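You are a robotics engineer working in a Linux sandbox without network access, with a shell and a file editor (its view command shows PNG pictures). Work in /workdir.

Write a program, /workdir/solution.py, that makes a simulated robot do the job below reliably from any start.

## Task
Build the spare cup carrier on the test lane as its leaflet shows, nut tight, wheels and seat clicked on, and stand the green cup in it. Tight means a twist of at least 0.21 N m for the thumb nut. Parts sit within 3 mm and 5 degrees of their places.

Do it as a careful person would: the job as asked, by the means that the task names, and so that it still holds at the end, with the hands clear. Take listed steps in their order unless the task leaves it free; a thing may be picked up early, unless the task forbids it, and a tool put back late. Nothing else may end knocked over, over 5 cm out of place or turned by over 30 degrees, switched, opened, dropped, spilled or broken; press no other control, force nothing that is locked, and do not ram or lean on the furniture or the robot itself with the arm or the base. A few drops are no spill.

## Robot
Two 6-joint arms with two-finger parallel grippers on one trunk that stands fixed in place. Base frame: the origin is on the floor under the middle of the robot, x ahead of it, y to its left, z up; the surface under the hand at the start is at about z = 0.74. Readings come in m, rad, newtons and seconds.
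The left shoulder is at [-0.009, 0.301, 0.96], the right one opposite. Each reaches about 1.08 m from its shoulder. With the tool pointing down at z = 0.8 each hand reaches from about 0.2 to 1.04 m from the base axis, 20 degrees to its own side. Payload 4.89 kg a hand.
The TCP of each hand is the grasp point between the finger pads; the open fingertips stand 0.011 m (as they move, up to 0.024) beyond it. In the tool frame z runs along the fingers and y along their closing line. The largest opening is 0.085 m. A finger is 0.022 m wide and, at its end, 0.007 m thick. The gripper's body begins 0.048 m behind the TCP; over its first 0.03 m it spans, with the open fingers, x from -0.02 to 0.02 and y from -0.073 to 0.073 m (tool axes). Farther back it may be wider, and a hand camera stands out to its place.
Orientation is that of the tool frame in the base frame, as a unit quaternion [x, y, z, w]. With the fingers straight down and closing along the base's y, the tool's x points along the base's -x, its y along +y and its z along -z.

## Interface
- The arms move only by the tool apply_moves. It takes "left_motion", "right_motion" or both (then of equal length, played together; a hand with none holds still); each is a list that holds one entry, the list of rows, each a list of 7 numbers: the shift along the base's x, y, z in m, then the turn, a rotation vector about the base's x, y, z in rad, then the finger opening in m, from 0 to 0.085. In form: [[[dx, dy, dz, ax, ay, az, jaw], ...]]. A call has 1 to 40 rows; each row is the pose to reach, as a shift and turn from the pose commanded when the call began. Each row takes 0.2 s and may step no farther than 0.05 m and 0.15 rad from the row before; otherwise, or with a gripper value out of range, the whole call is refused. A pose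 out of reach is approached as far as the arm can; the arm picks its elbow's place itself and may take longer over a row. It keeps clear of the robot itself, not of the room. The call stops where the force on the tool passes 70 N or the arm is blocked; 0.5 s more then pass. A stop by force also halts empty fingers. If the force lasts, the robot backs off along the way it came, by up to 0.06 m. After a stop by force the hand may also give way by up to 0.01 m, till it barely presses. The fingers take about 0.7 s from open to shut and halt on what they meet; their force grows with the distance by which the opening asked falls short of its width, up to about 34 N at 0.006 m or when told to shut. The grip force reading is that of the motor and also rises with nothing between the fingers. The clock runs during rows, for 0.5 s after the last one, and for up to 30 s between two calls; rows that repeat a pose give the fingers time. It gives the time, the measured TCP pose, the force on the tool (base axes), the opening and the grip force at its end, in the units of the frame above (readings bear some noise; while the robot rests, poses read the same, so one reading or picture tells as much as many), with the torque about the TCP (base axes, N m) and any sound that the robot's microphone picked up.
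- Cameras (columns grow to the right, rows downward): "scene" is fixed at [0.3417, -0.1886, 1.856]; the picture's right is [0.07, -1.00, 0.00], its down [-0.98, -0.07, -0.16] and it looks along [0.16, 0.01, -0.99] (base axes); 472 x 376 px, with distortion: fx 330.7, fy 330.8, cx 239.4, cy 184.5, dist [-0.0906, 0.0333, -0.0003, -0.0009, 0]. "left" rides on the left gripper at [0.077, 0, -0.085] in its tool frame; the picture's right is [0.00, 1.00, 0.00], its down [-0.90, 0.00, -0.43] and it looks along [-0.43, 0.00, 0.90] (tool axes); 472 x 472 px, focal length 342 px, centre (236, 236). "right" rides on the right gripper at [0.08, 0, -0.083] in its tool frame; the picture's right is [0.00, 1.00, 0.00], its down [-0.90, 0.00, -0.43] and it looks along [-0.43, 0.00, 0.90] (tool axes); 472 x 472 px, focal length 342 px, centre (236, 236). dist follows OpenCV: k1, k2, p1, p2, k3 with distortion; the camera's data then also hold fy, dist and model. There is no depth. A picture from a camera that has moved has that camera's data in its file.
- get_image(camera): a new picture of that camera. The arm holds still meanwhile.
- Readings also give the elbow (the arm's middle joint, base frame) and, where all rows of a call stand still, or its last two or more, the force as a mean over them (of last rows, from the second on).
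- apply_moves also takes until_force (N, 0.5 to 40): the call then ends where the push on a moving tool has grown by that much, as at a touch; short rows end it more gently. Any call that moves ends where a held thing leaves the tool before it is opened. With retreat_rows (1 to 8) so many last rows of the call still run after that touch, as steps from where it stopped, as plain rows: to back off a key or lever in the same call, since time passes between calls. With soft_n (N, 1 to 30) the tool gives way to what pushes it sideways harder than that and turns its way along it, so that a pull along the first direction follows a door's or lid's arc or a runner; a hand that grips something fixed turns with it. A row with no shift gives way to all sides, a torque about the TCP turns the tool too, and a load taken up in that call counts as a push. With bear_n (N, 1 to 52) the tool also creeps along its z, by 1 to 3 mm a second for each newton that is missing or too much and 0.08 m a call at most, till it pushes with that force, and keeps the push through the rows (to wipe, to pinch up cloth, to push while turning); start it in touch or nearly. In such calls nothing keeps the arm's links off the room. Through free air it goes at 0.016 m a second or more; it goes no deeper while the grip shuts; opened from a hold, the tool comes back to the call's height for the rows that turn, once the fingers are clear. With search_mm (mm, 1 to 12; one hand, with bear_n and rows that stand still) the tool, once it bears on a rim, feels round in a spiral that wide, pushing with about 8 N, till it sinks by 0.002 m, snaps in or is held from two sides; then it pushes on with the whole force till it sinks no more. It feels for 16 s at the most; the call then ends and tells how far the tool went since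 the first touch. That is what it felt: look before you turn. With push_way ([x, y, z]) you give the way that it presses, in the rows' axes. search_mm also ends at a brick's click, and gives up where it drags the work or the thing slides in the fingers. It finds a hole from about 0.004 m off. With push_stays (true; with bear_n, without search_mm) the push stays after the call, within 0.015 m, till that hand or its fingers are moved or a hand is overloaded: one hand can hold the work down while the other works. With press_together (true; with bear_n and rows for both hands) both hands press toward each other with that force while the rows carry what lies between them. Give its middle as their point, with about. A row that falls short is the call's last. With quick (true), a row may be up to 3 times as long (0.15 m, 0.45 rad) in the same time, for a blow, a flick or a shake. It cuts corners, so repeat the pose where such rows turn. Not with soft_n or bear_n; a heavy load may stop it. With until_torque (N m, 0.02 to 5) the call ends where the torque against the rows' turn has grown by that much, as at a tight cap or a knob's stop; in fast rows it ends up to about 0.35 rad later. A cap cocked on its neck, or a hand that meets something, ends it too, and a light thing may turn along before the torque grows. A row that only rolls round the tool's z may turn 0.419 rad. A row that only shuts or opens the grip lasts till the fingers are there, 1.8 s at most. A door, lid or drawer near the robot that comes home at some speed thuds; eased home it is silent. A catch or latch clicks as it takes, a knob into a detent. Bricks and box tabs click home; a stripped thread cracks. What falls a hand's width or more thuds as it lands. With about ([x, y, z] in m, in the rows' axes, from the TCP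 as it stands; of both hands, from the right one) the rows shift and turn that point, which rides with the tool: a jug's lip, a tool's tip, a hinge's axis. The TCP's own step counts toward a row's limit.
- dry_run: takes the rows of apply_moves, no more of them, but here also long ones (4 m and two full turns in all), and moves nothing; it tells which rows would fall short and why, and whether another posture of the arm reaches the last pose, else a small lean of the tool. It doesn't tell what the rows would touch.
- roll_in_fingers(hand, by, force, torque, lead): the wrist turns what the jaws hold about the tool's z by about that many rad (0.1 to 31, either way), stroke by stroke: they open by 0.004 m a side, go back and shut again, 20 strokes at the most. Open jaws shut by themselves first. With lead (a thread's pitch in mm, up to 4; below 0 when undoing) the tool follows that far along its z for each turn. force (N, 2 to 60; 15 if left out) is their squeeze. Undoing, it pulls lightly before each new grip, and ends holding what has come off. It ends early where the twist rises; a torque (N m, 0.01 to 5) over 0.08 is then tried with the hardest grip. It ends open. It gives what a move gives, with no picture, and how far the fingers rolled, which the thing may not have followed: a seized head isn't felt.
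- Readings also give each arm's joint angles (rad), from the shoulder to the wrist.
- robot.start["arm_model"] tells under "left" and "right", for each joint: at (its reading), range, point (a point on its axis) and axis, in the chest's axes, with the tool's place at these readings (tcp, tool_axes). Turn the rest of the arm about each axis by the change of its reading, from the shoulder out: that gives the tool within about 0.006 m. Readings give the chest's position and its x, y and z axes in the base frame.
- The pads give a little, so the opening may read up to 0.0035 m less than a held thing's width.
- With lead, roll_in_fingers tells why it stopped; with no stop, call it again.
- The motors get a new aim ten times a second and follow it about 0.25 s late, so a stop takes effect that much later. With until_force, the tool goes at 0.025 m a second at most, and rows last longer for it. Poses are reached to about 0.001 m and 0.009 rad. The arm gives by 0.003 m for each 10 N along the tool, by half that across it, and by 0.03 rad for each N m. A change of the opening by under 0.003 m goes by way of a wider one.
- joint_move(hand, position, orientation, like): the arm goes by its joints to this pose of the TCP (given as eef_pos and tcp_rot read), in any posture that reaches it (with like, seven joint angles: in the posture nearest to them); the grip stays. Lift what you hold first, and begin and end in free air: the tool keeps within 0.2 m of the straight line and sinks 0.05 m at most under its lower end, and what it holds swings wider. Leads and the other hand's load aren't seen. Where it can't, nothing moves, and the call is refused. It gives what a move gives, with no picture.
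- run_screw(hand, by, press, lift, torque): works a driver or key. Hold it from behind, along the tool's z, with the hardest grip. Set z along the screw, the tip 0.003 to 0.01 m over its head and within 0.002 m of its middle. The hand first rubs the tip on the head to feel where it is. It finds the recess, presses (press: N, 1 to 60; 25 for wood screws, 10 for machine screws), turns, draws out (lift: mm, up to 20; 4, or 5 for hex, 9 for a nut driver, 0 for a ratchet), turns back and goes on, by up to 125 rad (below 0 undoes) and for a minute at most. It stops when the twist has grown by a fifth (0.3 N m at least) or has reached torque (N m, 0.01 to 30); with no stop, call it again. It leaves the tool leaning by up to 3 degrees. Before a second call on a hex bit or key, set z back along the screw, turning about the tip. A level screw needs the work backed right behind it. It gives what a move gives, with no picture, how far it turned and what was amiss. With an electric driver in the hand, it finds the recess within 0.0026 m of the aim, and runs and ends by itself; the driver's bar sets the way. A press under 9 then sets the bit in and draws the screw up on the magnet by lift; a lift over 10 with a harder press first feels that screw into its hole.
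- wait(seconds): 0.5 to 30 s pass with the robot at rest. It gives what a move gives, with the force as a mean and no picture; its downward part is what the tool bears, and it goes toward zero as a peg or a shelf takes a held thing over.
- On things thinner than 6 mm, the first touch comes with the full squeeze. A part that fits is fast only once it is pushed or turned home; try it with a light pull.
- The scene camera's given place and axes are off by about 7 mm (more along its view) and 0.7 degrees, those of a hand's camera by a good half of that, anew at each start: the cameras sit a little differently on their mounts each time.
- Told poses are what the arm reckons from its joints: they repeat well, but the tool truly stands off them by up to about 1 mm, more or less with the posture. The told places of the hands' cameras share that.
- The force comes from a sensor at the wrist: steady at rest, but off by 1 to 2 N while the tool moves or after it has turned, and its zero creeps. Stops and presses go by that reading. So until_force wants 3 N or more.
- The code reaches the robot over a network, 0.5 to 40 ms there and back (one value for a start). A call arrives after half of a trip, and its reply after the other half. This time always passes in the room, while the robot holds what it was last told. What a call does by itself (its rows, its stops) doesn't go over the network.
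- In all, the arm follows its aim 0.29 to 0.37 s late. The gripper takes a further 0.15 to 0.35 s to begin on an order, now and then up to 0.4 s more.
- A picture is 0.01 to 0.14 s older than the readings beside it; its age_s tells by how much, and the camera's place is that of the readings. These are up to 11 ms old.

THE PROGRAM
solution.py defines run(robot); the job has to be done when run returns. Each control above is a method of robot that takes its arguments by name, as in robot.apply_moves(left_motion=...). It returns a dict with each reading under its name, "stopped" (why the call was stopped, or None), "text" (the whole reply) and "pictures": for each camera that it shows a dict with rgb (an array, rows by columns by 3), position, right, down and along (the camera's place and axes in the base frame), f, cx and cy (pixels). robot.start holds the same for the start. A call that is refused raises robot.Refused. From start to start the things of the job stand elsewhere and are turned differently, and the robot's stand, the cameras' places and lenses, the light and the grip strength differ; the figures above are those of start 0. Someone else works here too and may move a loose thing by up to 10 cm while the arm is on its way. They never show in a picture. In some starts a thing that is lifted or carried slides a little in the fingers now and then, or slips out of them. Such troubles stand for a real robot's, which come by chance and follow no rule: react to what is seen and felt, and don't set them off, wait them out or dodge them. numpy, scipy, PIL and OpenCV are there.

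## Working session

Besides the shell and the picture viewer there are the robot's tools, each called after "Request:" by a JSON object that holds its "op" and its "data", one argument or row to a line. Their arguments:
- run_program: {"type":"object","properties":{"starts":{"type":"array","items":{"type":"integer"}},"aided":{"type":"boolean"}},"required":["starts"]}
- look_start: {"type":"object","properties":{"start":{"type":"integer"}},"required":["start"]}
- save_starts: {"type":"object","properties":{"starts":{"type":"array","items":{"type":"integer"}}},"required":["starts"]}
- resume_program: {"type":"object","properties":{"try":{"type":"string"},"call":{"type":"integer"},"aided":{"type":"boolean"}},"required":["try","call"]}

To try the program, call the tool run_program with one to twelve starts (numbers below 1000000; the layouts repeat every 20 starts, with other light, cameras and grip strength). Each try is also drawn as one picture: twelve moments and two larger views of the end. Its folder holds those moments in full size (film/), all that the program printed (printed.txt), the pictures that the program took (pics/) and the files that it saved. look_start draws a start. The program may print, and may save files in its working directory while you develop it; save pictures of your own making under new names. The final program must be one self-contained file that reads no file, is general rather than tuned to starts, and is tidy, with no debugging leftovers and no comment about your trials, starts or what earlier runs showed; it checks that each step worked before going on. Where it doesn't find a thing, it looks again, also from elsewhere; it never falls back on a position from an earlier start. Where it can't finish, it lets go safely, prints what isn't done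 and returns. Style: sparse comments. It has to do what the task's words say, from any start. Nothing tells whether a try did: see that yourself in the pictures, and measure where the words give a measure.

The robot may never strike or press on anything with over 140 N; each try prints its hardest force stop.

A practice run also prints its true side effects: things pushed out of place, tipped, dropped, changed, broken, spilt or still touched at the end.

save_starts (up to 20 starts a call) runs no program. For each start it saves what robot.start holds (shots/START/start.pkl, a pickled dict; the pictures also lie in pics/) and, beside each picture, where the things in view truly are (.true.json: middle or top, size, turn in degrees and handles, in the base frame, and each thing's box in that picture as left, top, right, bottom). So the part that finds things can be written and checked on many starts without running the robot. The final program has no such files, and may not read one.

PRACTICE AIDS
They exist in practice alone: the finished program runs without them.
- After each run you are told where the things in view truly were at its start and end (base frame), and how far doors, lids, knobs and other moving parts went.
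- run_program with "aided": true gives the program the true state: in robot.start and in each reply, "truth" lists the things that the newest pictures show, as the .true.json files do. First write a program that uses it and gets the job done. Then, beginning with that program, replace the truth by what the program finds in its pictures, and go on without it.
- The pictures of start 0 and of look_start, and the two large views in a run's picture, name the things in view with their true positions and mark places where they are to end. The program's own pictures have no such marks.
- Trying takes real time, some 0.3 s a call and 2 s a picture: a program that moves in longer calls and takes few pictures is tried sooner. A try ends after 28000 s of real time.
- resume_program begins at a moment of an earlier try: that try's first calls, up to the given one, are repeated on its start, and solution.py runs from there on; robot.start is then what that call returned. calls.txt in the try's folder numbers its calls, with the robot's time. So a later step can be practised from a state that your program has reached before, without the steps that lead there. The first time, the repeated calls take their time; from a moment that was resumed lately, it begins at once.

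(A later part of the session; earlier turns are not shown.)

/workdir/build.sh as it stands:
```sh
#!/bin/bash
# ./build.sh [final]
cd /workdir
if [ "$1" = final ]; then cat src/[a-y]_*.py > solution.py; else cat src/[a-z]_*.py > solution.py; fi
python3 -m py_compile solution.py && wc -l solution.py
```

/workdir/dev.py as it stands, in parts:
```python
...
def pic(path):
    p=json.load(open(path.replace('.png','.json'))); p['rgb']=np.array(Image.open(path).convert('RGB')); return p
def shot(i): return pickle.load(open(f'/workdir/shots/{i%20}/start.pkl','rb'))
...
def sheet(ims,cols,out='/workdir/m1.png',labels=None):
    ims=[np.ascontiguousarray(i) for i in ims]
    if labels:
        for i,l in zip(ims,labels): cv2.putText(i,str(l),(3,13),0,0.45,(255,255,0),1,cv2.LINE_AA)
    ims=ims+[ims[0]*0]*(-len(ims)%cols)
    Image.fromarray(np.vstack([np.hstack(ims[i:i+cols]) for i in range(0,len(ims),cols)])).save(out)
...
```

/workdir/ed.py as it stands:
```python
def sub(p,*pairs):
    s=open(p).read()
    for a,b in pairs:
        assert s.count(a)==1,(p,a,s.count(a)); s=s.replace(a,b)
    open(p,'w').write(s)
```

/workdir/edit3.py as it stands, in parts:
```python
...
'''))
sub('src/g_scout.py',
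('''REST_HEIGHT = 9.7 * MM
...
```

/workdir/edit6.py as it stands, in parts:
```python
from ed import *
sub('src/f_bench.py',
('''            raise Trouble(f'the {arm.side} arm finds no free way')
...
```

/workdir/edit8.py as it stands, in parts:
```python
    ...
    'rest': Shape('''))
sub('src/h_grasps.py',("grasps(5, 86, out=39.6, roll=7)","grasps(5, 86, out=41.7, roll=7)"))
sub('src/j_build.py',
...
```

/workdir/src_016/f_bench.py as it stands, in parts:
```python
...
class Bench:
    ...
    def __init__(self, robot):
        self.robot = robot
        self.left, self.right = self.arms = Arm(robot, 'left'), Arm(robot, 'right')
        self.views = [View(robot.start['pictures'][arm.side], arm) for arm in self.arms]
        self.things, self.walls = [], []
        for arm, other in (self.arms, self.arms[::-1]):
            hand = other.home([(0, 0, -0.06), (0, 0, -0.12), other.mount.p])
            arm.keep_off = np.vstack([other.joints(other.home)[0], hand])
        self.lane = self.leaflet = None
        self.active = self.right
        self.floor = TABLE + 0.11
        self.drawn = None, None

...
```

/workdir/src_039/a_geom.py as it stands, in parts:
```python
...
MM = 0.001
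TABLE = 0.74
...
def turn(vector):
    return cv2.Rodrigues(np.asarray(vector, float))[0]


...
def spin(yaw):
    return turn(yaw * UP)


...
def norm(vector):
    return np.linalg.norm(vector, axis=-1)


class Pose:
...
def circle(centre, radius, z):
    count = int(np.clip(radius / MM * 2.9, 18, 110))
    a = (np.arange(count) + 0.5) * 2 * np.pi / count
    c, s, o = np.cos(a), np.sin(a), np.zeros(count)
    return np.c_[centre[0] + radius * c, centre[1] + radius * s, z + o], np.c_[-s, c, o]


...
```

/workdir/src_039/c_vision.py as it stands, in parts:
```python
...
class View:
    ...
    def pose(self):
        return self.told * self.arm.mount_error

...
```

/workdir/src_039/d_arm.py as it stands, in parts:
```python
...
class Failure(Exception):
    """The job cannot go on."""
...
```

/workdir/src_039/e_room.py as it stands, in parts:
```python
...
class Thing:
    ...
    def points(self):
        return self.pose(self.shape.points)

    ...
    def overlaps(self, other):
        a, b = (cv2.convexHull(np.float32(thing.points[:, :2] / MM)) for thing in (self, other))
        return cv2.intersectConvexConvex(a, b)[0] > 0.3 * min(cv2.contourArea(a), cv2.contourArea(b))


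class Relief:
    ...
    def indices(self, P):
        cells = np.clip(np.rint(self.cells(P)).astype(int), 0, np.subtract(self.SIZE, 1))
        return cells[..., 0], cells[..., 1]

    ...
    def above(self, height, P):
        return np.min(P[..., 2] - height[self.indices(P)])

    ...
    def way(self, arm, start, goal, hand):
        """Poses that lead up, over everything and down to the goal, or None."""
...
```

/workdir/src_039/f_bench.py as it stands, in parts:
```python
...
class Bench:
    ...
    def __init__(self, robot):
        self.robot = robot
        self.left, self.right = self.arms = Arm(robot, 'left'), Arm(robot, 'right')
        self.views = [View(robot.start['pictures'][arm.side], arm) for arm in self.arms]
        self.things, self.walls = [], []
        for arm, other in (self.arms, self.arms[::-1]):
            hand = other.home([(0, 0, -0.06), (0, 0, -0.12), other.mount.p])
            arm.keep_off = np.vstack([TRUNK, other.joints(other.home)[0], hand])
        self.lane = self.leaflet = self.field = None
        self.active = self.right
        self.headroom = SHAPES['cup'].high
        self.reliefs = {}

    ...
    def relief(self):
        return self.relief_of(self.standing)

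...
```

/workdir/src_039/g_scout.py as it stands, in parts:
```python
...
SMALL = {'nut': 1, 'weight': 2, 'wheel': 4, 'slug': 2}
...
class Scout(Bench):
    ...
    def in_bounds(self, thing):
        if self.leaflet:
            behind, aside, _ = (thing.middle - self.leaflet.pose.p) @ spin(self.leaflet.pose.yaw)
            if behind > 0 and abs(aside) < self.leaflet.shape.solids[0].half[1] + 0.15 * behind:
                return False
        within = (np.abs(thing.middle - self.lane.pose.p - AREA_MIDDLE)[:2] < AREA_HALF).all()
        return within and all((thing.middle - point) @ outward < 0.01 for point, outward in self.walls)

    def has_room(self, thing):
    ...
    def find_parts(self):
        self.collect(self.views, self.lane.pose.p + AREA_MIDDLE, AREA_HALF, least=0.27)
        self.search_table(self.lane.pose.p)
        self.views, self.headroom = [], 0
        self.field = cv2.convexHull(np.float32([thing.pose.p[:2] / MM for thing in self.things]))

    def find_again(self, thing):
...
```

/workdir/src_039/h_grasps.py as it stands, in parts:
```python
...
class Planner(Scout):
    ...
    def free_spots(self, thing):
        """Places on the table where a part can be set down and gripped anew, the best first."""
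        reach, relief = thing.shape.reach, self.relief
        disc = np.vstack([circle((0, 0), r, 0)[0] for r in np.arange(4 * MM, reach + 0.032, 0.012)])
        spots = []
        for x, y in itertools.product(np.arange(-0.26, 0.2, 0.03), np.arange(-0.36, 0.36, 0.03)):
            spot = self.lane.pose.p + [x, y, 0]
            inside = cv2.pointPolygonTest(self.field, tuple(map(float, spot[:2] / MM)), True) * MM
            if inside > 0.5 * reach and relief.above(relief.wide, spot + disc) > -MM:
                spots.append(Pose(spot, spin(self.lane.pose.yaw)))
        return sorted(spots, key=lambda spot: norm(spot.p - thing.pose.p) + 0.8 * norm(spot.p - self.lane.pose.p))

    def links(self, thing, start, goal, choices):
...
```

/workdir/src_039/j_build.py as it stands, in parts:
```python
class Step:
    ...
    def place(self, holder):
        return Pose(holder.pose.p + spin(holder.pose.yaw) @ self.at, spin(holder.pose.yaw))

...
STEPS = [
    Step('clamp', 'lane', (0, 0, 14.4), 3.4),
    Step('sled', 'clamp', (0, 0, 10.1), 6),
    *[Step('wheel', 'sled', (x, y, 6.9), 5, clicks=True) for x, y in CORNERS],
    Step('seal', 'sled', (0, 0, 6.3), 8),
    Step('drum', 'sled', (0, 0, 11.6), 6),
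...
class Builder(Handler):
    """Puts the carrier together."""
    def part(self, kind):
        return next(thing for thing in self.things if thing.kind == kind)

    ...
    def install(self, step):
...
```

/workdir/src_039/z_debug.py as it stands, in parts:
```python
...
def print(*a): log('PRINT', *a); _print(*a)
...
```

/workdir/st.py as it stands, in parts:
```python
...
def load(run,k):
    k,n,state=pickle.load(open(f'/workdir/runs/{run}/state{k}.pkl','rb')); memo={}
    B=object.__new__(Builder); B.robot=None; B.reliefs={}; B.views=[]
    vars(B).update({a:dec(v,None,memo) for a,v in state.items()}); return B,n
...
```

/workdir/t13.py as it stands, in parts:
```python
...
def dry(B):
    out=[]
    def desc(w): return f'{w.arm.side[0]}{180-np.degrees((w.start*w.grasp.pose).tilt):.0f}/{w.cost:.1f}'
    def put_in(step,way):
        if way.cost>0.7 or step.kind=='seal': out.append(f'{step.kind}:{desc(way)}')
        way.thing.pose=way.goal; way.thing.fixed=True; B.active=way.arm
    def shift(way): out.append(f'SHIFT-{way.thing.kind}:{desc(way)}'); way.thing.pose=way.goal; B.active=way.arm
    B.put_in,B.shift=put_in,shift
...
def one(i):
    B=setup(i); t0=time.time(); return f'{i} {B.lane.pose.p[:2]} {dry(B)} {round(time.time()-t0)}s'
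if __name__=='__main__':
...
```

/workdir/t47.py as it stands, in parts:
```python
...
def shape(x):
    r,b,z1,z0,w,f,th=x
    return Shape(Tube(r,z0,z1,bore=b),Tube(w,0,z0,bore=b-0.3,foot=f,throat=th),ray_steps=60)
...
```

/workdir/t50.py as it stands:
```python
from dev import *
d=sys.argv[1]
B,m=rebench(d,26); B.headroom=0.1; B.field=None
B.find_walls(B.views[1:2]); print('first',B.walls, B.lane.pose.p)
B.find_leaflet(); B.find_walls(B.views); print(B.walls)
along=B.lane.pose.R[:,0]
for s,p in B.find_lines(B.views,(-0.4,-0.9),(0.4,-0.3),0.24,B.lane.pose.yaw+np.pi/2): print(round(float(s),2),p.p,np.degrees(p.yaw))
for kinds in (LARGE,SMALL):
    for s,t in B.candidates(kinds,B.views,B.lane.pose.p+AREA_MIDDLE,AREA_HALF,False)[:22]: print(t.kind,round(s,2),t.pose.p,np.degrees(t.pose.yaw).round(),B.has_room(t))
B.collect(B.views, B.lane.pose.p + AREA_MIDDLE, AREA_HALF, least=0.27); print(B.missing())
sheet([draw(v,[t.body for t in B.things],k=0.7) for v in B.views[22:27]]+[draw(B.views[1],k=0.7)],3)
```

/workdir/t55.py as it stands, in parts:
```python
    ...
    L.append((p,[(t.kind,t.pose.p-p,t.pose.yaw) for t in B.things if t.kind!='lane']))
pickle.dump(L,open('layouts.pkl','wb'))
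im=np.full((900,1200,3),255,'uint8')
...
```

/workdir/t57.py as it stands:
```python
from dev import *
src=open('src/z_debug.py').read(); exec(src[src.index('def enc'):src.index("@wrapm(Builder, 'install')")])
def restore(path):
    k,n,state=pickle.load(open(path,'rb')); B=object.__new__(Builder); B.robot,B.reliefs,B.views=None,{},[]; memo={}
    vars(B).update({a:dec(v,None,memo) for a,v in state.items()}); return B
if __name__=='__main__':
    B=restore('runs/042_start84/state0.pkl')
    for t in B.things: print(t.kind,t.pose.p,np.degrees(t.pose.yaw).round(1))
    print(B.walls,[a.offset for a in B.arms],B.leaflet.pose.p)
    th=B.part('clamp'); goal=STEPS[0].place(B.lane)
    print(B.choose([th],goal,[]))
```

```bash
cd /workdir && grep -n "field" src/*.py && cat > edit9.py <<'EOF'
from ed import *
sub('src/h_grasps.py',
("""        reach, relief = thing.shape.reach, self.relief
        disc = np.vstack([circle((0, 0), r, 0)[0] for r in np.arange(4 * MM, reach + 0.032, 0.012)])
        spots = []
        for x, y in itertools.product(np.arange(-0.26, 0.2, 0.03), np.arange(-0.36, 0.36, 0.03)):
            spot = self.lane.pose.p + [x, y, 0]
            inside = cv2.pointPolygonTest(self.field, tuple(map(float, spot[:2] / MM)), True) * MM
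            if inside > 0.5 * reach and relief.above(relief.wide, spot + disc) > -MM:
                spots.append(Pose(spot, spin(self.lane.pose.yaw)))
        return sorted(spots, key=lambda spot: norm(spot.p - thing.pose.p) + 0.8 * norm(spot.p - self.lane.pose.p))
""",
"""        lane, relief = self.lane.pose, self.relief
        room = cv2.distanceTransform(np.uint8(relief.wide < TABLE + MM), cv2.DIST_L2, 5) * MM - thing.shape.reach
        spots = lane.p + list(itertools.product(np.arange(-0.26, 0.25, 0.03), np.arange(-0.39, 0.34, 0.03), [0]))
        spare = room[relief.indices(spots)]
        costs = norm(spots - thing.pose.p) + 0.8 * norm(spots - lane.p) + 12 * np.maximum(0.032 - spare, 0)
        return [Pose(spots[k], spin(lane.yaw)) for k in np.argsort(costs) if spare[k] > 8 * MM]
"""))
sub('src/f_bench.py',("self.lane = self.leaflet = self.field = None","self.lane = self.leaflet = None"))
sub('src/g_scout.py',
("""        self.field = cv2.convexHull(np.float32([thing.pose.p[:2] / MM for thing in self.things]))
""",""),
("""        return within and all((thing.middle - point) @ outward < 0.01 for point, outward in self.walls)
""","""        margin = 0.01 if thing.has_fallen else -5 * MM
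        return within and all(((thing.points - point) @ outward).max() < margin for point, outward in self.walls)
"""))
EOF
python3 edit9.py && cat > t60.py <<'EOF'
from dev import *
import multiprocessing
L=pickle.load(open('layouts.pkl','rb'))
class R: pass
Q=np.float32([q[:2]*1000 for p,T in L for k,q,y in T if k in SMALL or k in ('cup','clamp') if q[1]<0.1]); HULL=cv2.convexHull(Q)
def gap(a,b):
    if a.overlaps(b): return -1
    A,Bb=(cv2.convexHull(np.float32(t.points[:,:2]/MM)) for t in (a,b))
    return min(min(-cv2.pointPolygonTest(X,tuple(map(float,q[0])),True) for q in Y) for X,Y in ((A,Bb),(Bb,A)))*MM
def layout(seed):
    rng=np.random.default_rng(seed); r=R(); r.start=shot(seed); B=Builder(r)
    p=np.array([0.582+0.05*rng.integers(4),-0.09-0.05*rng.integers(2),TABLE])
    B.lane=Thing('lane',Pose(p,spin(np.pi/2))); B.lane.fixed=True; B.things=[B.lane]
    B.leaflet=Thing('leaflet',Pose(p+[0.22,0,0],turn([0,-np.pi/3,0])))
    B.walls=[(p+[0.2,0.57,0],np.array([0.35,0.94,0])),(p+[0,-0.496,0],np.array([0,-1.,0])),(p+[0.375,0,0],np.array([1.,0,0]))]
    def ok(t):
        P=t.points-p
        if P[:,1].min()<-0.498+0.025 or ((P[:,0]>0.21)&(np.abs(P[:,1])<0.225)).any() or norm(t.pose.p[:2]-[0,-0.3])>1.0: return False
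        return all(gap(t,o)>(0.003 if o.kind=='lane' else 0.016) for o in B.things if o.kind!='rest' and norm(o.pose.p-t.pose.p)<o.shape.reach+t.shape.reach+0.03)
    for kind in ['seal','seat','drum','sled','cup','clamp','nut']+['weight','slug']*2+['wheel']*4:
        while True:
            E=[q for _,T in L for k,q,y in T if k==kind]
            if kind in ('seal','seat','drum','sled') or kind=='cup' and rng.random()<0.6: q=E[rng.integers(len(E))]+[*rng.normal(0,0.008 if kind in('seal','seat') else 0.025,2),0]
            else:
                q=np.r_[rng.uniform([-0.3,-0.47],[0.3,0.1]),0]
                if cv2.pointPolygonTest(HULL,tuple(q[:2]*1000),False)<0: continue
            t=Thing(kind,Pose(p+q,spin(rng.uniform(0,7))))
            if ok(t): break
        B.things.append(t)
        if kind=='seal': B.things.append(Thing('rest',Pose([*t.pose.p[:2],TABLE],spin(np.pi/2+rng.normal(0,0.2)))))
    B.headroom=0
    return B
def dry(B):
    out=[]
    def desc(w): return f'{w.arm.side[0]}{180-np.degrees((w.start*w.grasp.pose).tilt):.0f}/{w.cost:.1f}'
    def put_in(step,way):
        if way.cost>2: out.append(f'{step.kind}:{desc(way)}')
        way.thing.pose=way.goal; way.thing.fixed=True; B.active=way.arm
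    def shift(way): out.append(f'SHIFT-{way.thing.kind}:{desc(way)}'); way.thing.pose=way.goal; B.active=way.arm
    B.put_in,B.shift=put_in,shift
    def fa(t): raise Failure('none')
    B.find_again=fa
    for step in STEPS:
        try: B.install(step)
        except Failure as t:
            c=[t for t in B.things if t.kind==step.kind and not t.fixed]
            out.append(f'{step.kind}:NONE{(c[0].pose.p-B.lane.pose.p)[:2].round(3)} {np.degrees(c[0].pose.yaw):.0f}')
            B.things.remove(c[0])
            th=Thing(step.kind,step.place(B.part(step.holder))); th.fixed=True; B.things.append(th)
    return ' '.join(out)
def one(i):
    B=layout(i); t0=time.time(); return f'{i} {B.lane.pose.p[:2]} {dry(B)} {round(time.time()-t0)}s'
if __name__=='__main__':
    cv2.setNumThreads(1)
    a=list(map(int,sys.argv[1:]))
    with multiprocessing.Pool() as p:
        for l in p.imap(one,range(a[0],-a[1]) if len(a)==2 and a[1]<0 else a): print(l,flush=True)
EOF
python3 t57.py | tail -1; python3 t50.py runs/041_start84 | grep -E "clamp"; timeout 500 python3 t60.py 0 -50
```

```text
src/f_bench.py:38:        self.lane = self.leaflet = self.field = None
src/g_scout.py:270:        self.field = cv2.convexHull(np.float32([thing.pose.p[:2] / MM for thing in self.things]))
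src/h_grasps.py:187:            inside = cv2.pointPolygonTest(self.field, tuple(map(float, spot[:2] / MM)), True) * MM
(<dev.Transfer object at 0x7f3fbbe53cd0>, False)
clamp 0.54 [ 0.6234 -0.5747  0.74  ] 163.0 True
clamp 0.14 [ 0.2164 -0.1908  0.74  ] 90.0 True
clamp 0.13 [ 0.2164 -0.2134  0.74  ] 90.0 True
clamp 0.1 [ 0.2166 -0.0204  0.74  ] 90.0 True
0 [ 0.732 -0.14 ]  14s
1 [ 0.632 -0.14 ]  15s
2 [ 0.732 -0.09 ] SHIFT-nut:r20/0.6 19s
3 [ 0.732 -0.09 ] weight:r50/2.9 15s
4 [ 0.682 -0.14 ]  17s
5 [ 0.682 -0.14 ] SHIFT-nut:r10/0.3 20s
6 [ 0.632 -0.14 ]  16s
7 [ 0.732 -0.14 ] SHIFT-nut:r0/0.7 18s
8 [ 0.682 -0.09 ]  15s
9 [ 0.632 -0.14 ] SHIFT-nut:r10/0.3 19s
10 [ 0.732 -0.14 ]  15s
11 [ 0.582 -0.09 ] SHIFT-nut:r20/0.6 22s
12 [ 0.682 -0.09 ]  17s
13 [ 0.732 -0.14 ]  15s
14 [ 0.582 -0.14 ]  13s
15 [ 0.732 -0.14 ] SHIFT-nut:r10/0.3 15s
16 [ 0.682 -0.14 ]  14s
17 [ 0.682 -0.14 ] SHIFT-nut:r10/0.3 20s
18 [ 0.732 -0.09 ] SHIFT-nut:r10/0.3 21s
19 [ 0.682 -0.09 ] SHIFT-nut:r20/0.6 20s
20 [ 0.732 -0.09 ]  14s
21 [ 0.632 -0.14 ]  15s
22 [ 0.732 -0.09 ]  10s
23 [ 0.582 -0.14 ] SHIFT-cup:r7/0.0 SHIFT-nut:r20/0.6 35s
24 [ 0.632 -0.09 ]  16s
25 [ 0.682 -0.09 ] SHIFT-cup:r21/0.6 30s
```

```bash
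cd /workdir && pgrep -af "t60" ; diff -r src src_039; cat debug_cfg.py
```

```text
diff -r src/f_bench.py src_039/f_bench.py
38c38
<         self.lane = self.leaflet = None
---
>         self.lane = self.leaflet = self.field = None
diff -r src/g_scout.py src_039/g_scout.py
123,124c123
<         margin = 0.01 if thing.has_fallen else -5 * MM
<         return within and all(((thing.points - point) @ outward).max() < margin for point, outward in self.walls)
---
>         return within and all((thing.middle - point) @ outward < 0.01 for point, outward in self.walls)
270a270
>         self.field = cv2.convexHull(np.float32([thing.pose.p[:2] / MM for thing in self.things]))
diff -r src/h_grasps.py src_039/h_grasps.py
182,187c182,190
<         lane, relief = self.lane.pose, self.relief
<         room = cv2.distanceTransform(np.uint8(relief.wide < TABLE + MM), cv2.DIST_L2, 5) * MM - thing.shape.reach
<         spots = lane.p + list(itertools.product(np.arange(-0.26, 0.25, 0.03), np.arange(-0.39, 0.34, 0.03), [0]))
<         spare = room[relief.indices(spots)]
<         costs = norm(spots - thing.pose.p) + 0.8 * norm(spots - lane.p) + 12 * np.maximum(0.032 - spare, 0)
<         return [Pose(spots[k], spin(lane.yaw)) for k in np.argsort(costs) if spare[k] > 8 * MM]
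---
>         reach, relief = thing.shape.reach, self.relief
>         disc = np.vstack([circle((0, 0), r, 0)[0] for r in np.arange(4 * MM, reach + 0.032, 0.012)])
>         spots = []
>         for x, y in itertools.product(np.arange(-0.26, 0.2, 0.03), np.arange(-0.36, 0.36, 0.03)):
>             spot = self.lane.pose.p + [x, y, 0]
>             inside = cv2.pointPolygonTest(self.field, tuple(map(float, spot[:2] / MM)), True) * MM
>             if inside > 0.5 * reach and relief.above(relief.wide, spot + disc) > -MM:
>                 spots.append(Pose(spot, spin(self.lane.pose.yaw)))
>         return sorted(spots, key=lambda spot: norm(spot.p - thing.pose.p) + 0.8 * norm(spot.p - self.lane.pose.p))
STATE['until']=1
```

```bash
cd /workdir && cat > t61.py <<'EOF'
import faulthandler; faulthandler.dump_traceback_later(50,exit=True)
from t60 import *
B=layout(26); print('layout made',flush=True); print(dry(B))
EOF
timeout 70 python3 t61.py 2>&1 | tail -14
```

```text
layout made
SHIFT-nut:r30/0.9
```

```bash
cd /workdir && cat > t62.py <<'EOF'
from dev import *
d=sys.argv[1]; sel=eval(sys.argv[2]); cols=int(sys.argv[3]); N=int(sys.argv[4])
files=[f for f in sorted(glob.glob(d+'/pics/*.png'),key=lambda f:(int(f.split('/')[-1].split('_')[0]),f)) if 'scene' not in f]
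print(len(files))
ims=[cv2.resize((255*(pic(files[k])['rgb']/255.)**0.7).astype('uint8'),(N,N),interpolation=cv2.INTER_AREA) for k in sel]
sheet(ims,cols,labels=[k%len(files) for k in sel])
EOF
python3 t62.py runs/040_start81 "list(range(-58,-10))" 8 190
```

```text
169
```

View /workdir/m1.png

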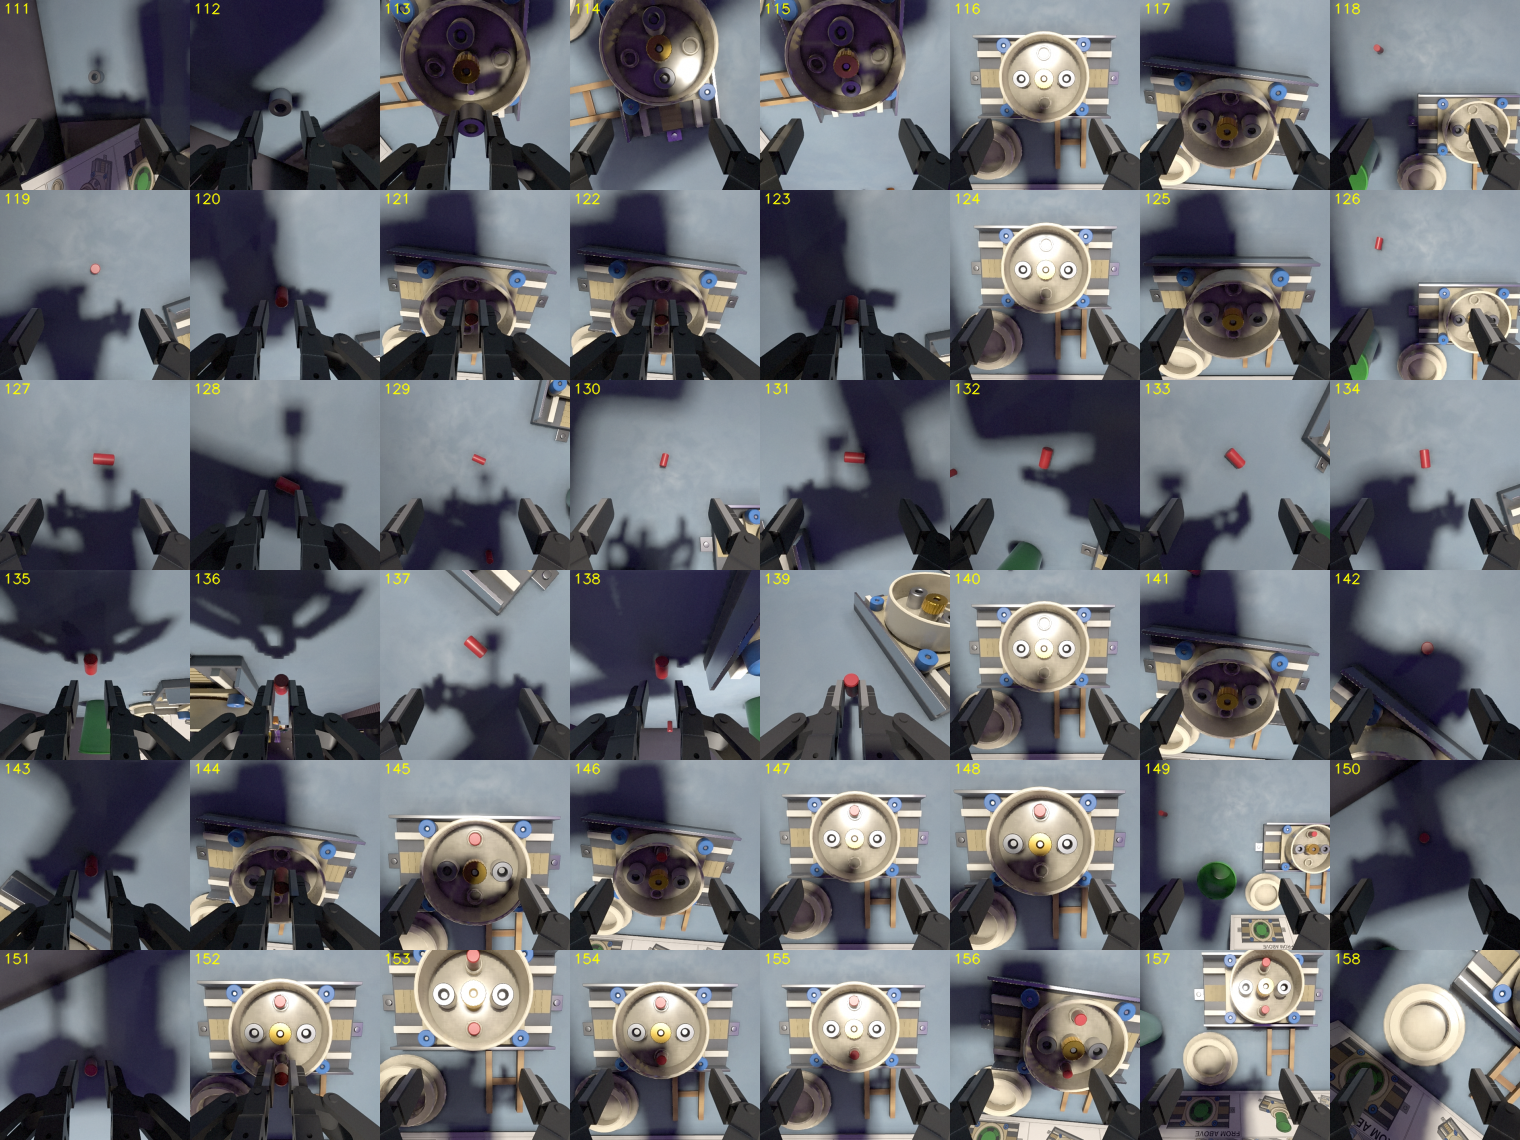

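```bash
cd /workdir && : > debug_cfg.py && ./build.sh && (nohup nice python3 - <<'EOF' > rand1.txt 2>&1 &
from t60 import *
cv2.setNumThreads(1)
for i in range(27,90): print(one(i),flush=True)
EOF
)
```

```text
2172 solution.py
```

Request:
{"op": "run_program", "data": {
  "starts": [84,104],
  "aided": true
}}

```text
start 84: the program ran to its end; ended at 939 s after 437 calls; force stops 0; side effects: none; picture: runs/043_start84/film.png
truly, at the start (base frame, m): belt clamp middle [0.625, -0.575, 0.761], turned -16.0 degrees; carrier sled middle [0.459, 0.014, 0.761], turned 83.0 degrees; drum seal middle [0.708, -0.097, 0.752], turned -91.0 degrees; carrier drum middle [0.688, 0.175, 0.759], turned 167.0 degrees; ballast weight middle [0.55, -0.346, 0.751], turned -65.0 degrees; sensor slug middle [0.382, -0.415, 0.753], turned 6.0 degrees; ballast weight middle [0.489, -0.465, 0.751], turned 162.0 degrees; sensor slug middle [0.427, -0.124, 0.753], turned -68.0 degrees; test cup middle [0.714, -0.48, 0.793], turned 19.0 degrees; guide wheel middle [0.379, -0.491, 0.747], turned -97.0 degrees; guide wheel middle [0.314, -0.518, 0.747], turned 49.0 degrees; guide wheel middle [0.527, -0.27, 0.747], turned 157.0 degrees; guide wheel middle [0.57, -0.446, 0.747], turned 121.0 degrees; thumb nut middle [0.495, -0.321, 0.747], turned -115.0 degrees; cup seat middle [0.707, -0.297, 0.754], turned 73.0 degrees; seal rest middle [0.708, -0.097, 0.745], turned -91.0 degrees
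truly, at the end (base frame, m): carrier sled middle [0.582, -0.141, 0.785], turned 91.0 degrees; drum seal middle [0.582, -0.141, 0.774], turned 147.0 degrees; carrier drum middle [0.582, -0.141, 0.795], turned 91.0 degrees; sensor slug middle [0.621, -0.141, 0.793], turned -106.0 degrees; test cup middle [0.583, -0.141, 0.872], turned 57.0 degrees; guide wheel middle [0.633, -0.2, 0.779], turned -52.0 degrees; guide wheel middle [0.631, -0.08, 0.779], turned 154.0 degrees; guide wheel middle [0.531, -0.082, 0.779], turned -149.0 degrees; guide wheel middle [0.533, -0.202, 0.779], turned 151.0 degrees; thumb nut middle [0.582, -0.141, 0.801], turned -108.0 degrees; cup seat middle [0.582, -0.141, 0.823], turned 88.0 degrees; orange valve cap middle [0.512, 0.37, 0.756], turned 90.0 degrees; yellow valve cap middle [0.512, 0.43, 0.756], turned 90.0 degrees; red valve cap middle [0.512, 0.49, 0.756], turned 90.0 degrees; pilot lens middle [0.607, 0.37, 0.751], turned 90.0 degrees; diffuser middle [0.607, 0.44, 0.753], turned 90.0 degrees
the carrier is built and the cup stands in it
calls 437 sim 939 cpu 126 MB 663

start 104: the program ran to its end; ended at 897 s after 435 calls; force stops 0; side effects: none; picture: runs/043_start104/film.png
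truly, at the start (base frame, m): belt clamp middle [0.625, -0.575, 0.761], turned -16.0 degrees; carrier sled middle [0.459, 0.014, 0.761], turned 83.0 degrees; drum seal middle [0.708, -0.097, 0.752], turned -91.0 degrees; carrier drum middle [0.688, 0.175, 0.759], turned 167.0 degrees; ballast weight middle [0.55, -0.346, 0.751], turned -65.0 degrees; sensor slug middle [0.382, -0.415, 0.753], turned 6.0 degrees; ballast weight middle [0.489, -0.465, 0.751], turned 162.0 degrees; sensor slug middle [0.427, -0.124, 0.753], turned -68.0 degrees; test cup middle [0.714, -0.48, 0.793], turned 19.0 degrees; guide wheel middle [0.379, -0.491, 0.747], turned -97.0 degrees; guide wheel middle [0.314, -0.518, 0.747], turned 49.0 degrees; guide wheel middle [0.527, -0.27, 0.747], turned 157.0 degrees; guide wheel middle [0.57, -0.446, 0.747], turned 121.0 degrees; thumb nut middle [0.495, -0.321, 0.747], turned -115.0 degrees; cup seat middle [0.707, -0.297, 0.754], turned 73.0 degrees; seal rest middle [0.708, -0.097, 0.745], turned -91.0 degrees
truly, at the end (base frame, m): carrier sled middle [0.584, -0.14, 0.785], turned 90.0 degrees; drum seal middle [0.585, -0.143, 0.776], turned 36.0 degrees; carrier drum middle [0.584, -0.14, 0.797], turned 90.0 degrees; sensor slug middle [0.546, -0.141, 0.796], turned -74.0 degrees; test cup middle [0.584, -0.142, 0.874], turned 54.0 degrees; guide wheel middle [0.534, -0.08, 0.779], turned -37.0 degrees; guide wheel middle [0.534, -0.2, 0.779], turned 110.0 degrees; guide wheel middle [0.634, -0.2, 0.779], turned 97.0 degrees; guide wheel middle [0.634, -0.08, 0.779], turned 159.0 degrees; thumb nut middle [0.584, -0.14, 0.803], turned 118.0 degrees; cup seat middle [0.584, -0.141, 0.824], turned 88.0 degrees
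the carrier is built and the cup stands in it
calls 435 sim 896 cpu 123 MB 663
```

```bash
cd /workdir && awk '/STEP seal/,/STEP weight/' runs/043_start104/log.txt | cut -c1-230; echo; awk '/STEP seal/,/STEP nut/' runs/043_start84/log.txt | cut -c1-230; cat rand1.txt
```

```text
[205 p69 381s] STEP seal
[211 p71 401s]   measure sled [0.55 0.51] rise -0.3 d [-0.12  0.31  0.  ] rot [-0.05  0.06  0.81] lane [-1.05 -0.87 24.5 ] 0.9
[211 p71 401s] pick seal right lean 10 cost 0.40 [708. -97. 750.]
[214 p72 406s]   measure seal [0.82] rise -0.8 d [ 0.81 -0.81  0.  ] rot [-0.    0.01  0.  ] lane [  41.39 -127.22    9.61] 
[217 p73 410s]   measure seal [0.83 0.69] rise -0.8 d [-0.15  0.22  0.  ] rot [-0.    0.01  0.  ] lane [  41.61 -127.07    9.61] 
[224 p74 421s]    TRUTH seal held [ 585. -139.  813.] tilt 5 off [ 2.2  2.  -2.4] in tool [-3.2 -0.9  1.9]
[224 p74 421s]   hold seal 0.66 d [-4.12 -0.26 -0.73] rot [-1.21 -3.13 -0.25] w 11.7/12.3 true [ 0.8 -0.6  2.6] tilt 5
[226 p74 428s]   lower gap 5.2 touch true [-0.4 -1.   2.6] tilt 2
[228 p74 446s]   PRESS 12 4 d [ 0.26 -1.21  0.41] gap 4.5 18s true [-0.5 -0.9  0.7] tilt 1 F [0.2 0.6 1.6]
[234 p76 451s]   measure seal [0.8  0.71] rise 0.8 d [ 0.99 -2.16  0.  ] rot [ 0.02 -0.01  0.  ] lane [-3.22 -1.85 30.8 ] 
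[234 p76 451s] STEP drum
[238 p78 455s]   measure sled [0.59 0.57] rise -0.5 d [0.17 1.18 0.  ] rot [-0.06 -0.01  0.08] lane [ 0.13 -1.05 24.5 ] 1.0
[238 p78 455s] pick drum right lean 0 cost 0.07 [690. 176. 740.]
[242 p80 462s]   measure drum [0.7] rise -0.7 d [-1.28 -0.88  0.  ] rot [ 0.01 -0.01  0.44] lane [ 314.67 -107.62   -0.13] 77.2
[245 p81 465s]   measure drum [0.67 0.6 ] rise -1.3 d [-0.09 -0.36  0.  ] rot [ 0.03  0.04 -0.64] lane [ 314.31 -107.53   -0.13] 76.6
[251 p82 477s]   hold drum 0.66 d [-1.51  0.1   0.01] rot [ 0.14 -0.22  0.08] w 24.9/24.9 true [-0.  -1.1 -0.2] tilt 0
[253 p82 483s]   lower gap 20.1 touch true [-0.  -0.4  0.2] tilt 1
[254 p82 487s]   PRESS 12 4 d [ 0.55  0.62 18.4 ] gap 1.7 4s true [-0.5 -1.3 -0.2] tilt 2 F [ 0.2 -0.1  1.3]
[260 p84 493s]   measure drum [0.62 0.56] rise 1.3 d [-0.24 -0.18  0.  ] rot [ 0.13  0.   -0.32] lane [-0.05 -0.81 36.1 ] 0.7
[260 p84 493s] STEP nut
[264 p86 497s]   measure sled [0.59 0.57] rise -0.0 d [-0.42  0.14  0.  ] rot [-0.01 -0.    0.04] lane [ 0.28 -0.63 24.5 ] 1.1
[264 p86 497s] pick nut right lean 0 cost 0.01 [ 495. -322.  740.]
[268 p88 500s]   measure nut [0.93] rise -0.2 d [-0.49 -0.09  0.  ] rot [-0. -0. -0.] lane [-182.18   88.33    0.09] 
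[271 p89 504s]   measure nut [0.93 0.48] rise -0.6 d [-0.24  0.47  0.  ] rot [-0. -0. -0.] lane [-181.71   88.57    0.09] 
[277 p90 514s]   hold nut 0.72 d [-0.    0.19  0.  ] rot [ 0.07 -0.01  0.  ] w 27.9/27.9 true [-0.3 -1.  -0.2] tilt 0
[279 p90 520s]   lower gap 0.8 touch true [ 0.4 -0.6 -0.2] tilt 0
[280 p90 585s]    roll 18.5 0.8267 None
[281 p90 633s]    !! roll_in_fingers the twist at the wrist rose to the torque asked for
[281 p90 633s]    roll 8.552 0.8253 the twist at the wrist rose to the torque asked for
[286 p92 642s]   SKEW 0.97 [[0.531, -0.079], [0.533, -0.199], [0.633, -0.198], [0.631, -0.078]]
[286 p92 642s] STEP weight

[208 p70 406s] STEP seal
[213 p72 415s]   measure sled [0.52 0.52] rise -0.4 d [ 0.4  -0.45  0.  ] rot [ 0.05 -0.01 -0.45] lane [ 0.31 -0.53 24.5 ] -0.3
[213 p72 415s] pick seal right lean 10 cost 0.43 [707. -96. 750.]
[216 p73 422s]   measure seal [0.69] rise -0.7 d [-0.28  0.07  0.  ] rot [-0.  0. -0.] lane [  43.01 -125.46    9.63] 
[219 p74 425s]   measure seal [0.67 0.72] rise -1.3 d [ 0.26 -0.12  0.  ] rot [-0.02  0.01  0.  ] lane [  42.9  -125.73    9.63] 
[226 p75 437s]   hold seal 0.77 d [-0.55  0.92 -0.1 ] rot [-1.01 -1.43 -0.19] w 12.3/12.3 true [-0.2  0.1 -0.2] tilt 1
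[228 p75 443s]   lower gap 3.8 touch true [-1.1  0.3  0.9] tilt 2
[234 p77 451s]   measure seal [0.81 0.77] rise -1.3 d [0.46 0.4  0.  ] rot [-0.    0.01  0.  ] lane [ 0.71 -0.99 30.8 ] 
[234 p77 451s] STEP drum
[238 p79 458s]   measure sled [0.56 0.57] rise 0.3 d [-0.41  0.1   0.  ] rot [-0.03 -0.06  0.15] lane [ 0.4  -0.12 24.5 ] -0.1
[238 p79 458s] pick drum right lean 0 cost 0.07 [687. 176. 740.]
[242 p81 465s]   measure drum [0.66] rise -0.6 d [0.92 0.18 0.  ] rot [ 0.02 -0.01 -0.07] lane [ 315.68 -105.28   -0.19] 77.3
[247 p82 470s]   measure drum [0.64 0.6 ] rise -0.9 d [ 0.16 -0.24  0.  ] rot [ 0.09  0.03 -0.38] lane [ 315.45 -105.44   -0.19] 76.9
[253 p83 482s]   hold drum 0.58 d [-0.62  0.42  0.  ] rot [-0.14  0.07  0.45] w 24.9/24.9 true [-0.  -2.2 -0.2] tilt 0
[255 p83 490s]   lower gap 0.1 touch true [ 0.1 -2.1  0.2] tilt 0
[261 p85 496s]   measure drum [0.55 0.52] rise -0.4 d [ 0.39 -0.43  0.  ] rot [-0.02  0.02  0.47] lane [-0.02 -0.51 36.1 ] 0.4
[261 p85 496s] STEP nut
27 [ 0.582 -0.14 ]  12s
28 [ 0.682 -0.14 ]  14s
29 [ 0.732 -0.09 ]  18s
30 [ 0.582 -0.09 ] SHIFT-nut:r10/0.3 21s
31 [ 0.682 -0.14 ] SHIFT-cup:r7/0.6 25s
32 [ 0.732 -0.09 ]  18s
33 [ 0.732 -0.09 ] clamp:r30/2.1 12s
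34 [ 0.582 -0.09 ]  12s
35 [ 0.582 -0.09 ]  19s
36 [ 0.632 -0.09 ]  14s
37 [ 0.582 -0.14 ] SHIFT-nut:l10/0.4 SHIFT-cup:r7/0.6 40s
38 [ 0.582 -0.09 ]  22s
39 [ 0.732 -0.14 ]  15s
40 [ 0.682 -0.14 ]  12s
41 [ 0.682 -0.14 ] SHIFT-nut:r10/0.3 20s
42 [ 0.582 -0.14 ] SHIFT-nut:r10/0.3 19s
43 [ 0.682 -0.14 ] clamp:r30/2.2 15s
44 [ 0.682 -0.09 ]  13s
45 [ 0.732 -0.14 ] wheel:r50/2.0 13s
46 [ 0.682 -0.14 ]  13s
47 [ 0.582 -0.14 ]  10s
48 [ 0.582 -0.09 ]  14s
49 [ 0.582 -0.09 ]  15s
50 [ 0.732 -0.14 ] SHIFT-cup:r7/0.6 18s
51 [ 0.632 -0.14 ]  12s
52 [ 0.732 -0.14 ]  13s
53 [ 0.732 -0.09 ]  9s
54 [ 0.632 -0.09 ]  15s
55 [ 0.732 -0.14 ] SHIFT-cup:r7/0.6 clamp:r30/2.2 18s
56 [ 0.632 -0.14 ]  12s
57 [ 0.582 -0.14 ] SHIFT-cup:r7/0.0 17s
58 [ 0.682 -0.09 ] SHIFT-nut:r30/1.1 20s
59 [ 0.732 -0.14 ]  14s
60 [ 0.582 -0.09 ] SHIFT-nut:r30/1.1 17s
61 [ 0.632 -0.09 ] SHIFT-nut:r10/0.3 20s
62 [ 0.632 -0.14 ]  13s
63 [ 0.632 -0.14 ]  14s
64 [ 0.682 -0.14 ] clamp:r30/2.3 11s
65 [ 0.582 -0.09 ] clamp:r30/2.1 SHIFT-cup:r7/0.0 SHIFT-nut:r10/0.3 31s
66 [ 0.732 -0.14 ] SHIFT-nut:r10/0.3 14s
67 [ 0.732 -0.09 ]  9s
68 [ 0.632 -0.09 ] SHIFT-nut:r10/0.3 17s
69 [ 0.582 -0.14 ]  9s
70 [ 0.682 -0.09 ] SHIFT-nut:r30/0.9 13s
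71 [ 0.732 -0.09 ]  14s
72 [ 0.732 -0.14 ]  11s
73 [ 0.732 -0.09 ] SHIFT-nut:r20/0.6 17s
74 [ 0.582 -0.14 ] slug:r50/2.6 11s
75 [ 0.682 -0.09 ]  13s
76 [ 0.682 -0.14 ] SHIFT-nut:r10/0.3 18s
77 [ 0.582 -0.14 ] SHIFT-nut:r20/0.8 15s
78 [ 0.682 -0.09 ]  16s
79 [ 0.582 -0.14 ]  13s
80 [ 0.732 -0.14 ] SHIFT-nut:r20/0.6 19s
81 [ 0.582 -0.09 ]  12s
82 [ 0.682 -0.14 ] SHIFT-nut:r20/0.6 13s
83 [ 0.682 -0.09 ]  15s
84 [ 0.682 -0.14 ]  14s
85 [ 0.682 -0.09 ] SHIFT-cup:r7/0.6 20s
86 [ 0.732 -0.14 ]  14s
87 [ 0.682 -0.14 ] SHIFT-nut:r20/0.7 21s
88 [ 0.682 -0.09 ] clamp:NONE[ 0.291 -0.279] -97 slug:r40/2.5 13s
89 [ 0.732 -0.14 ]  9s
```

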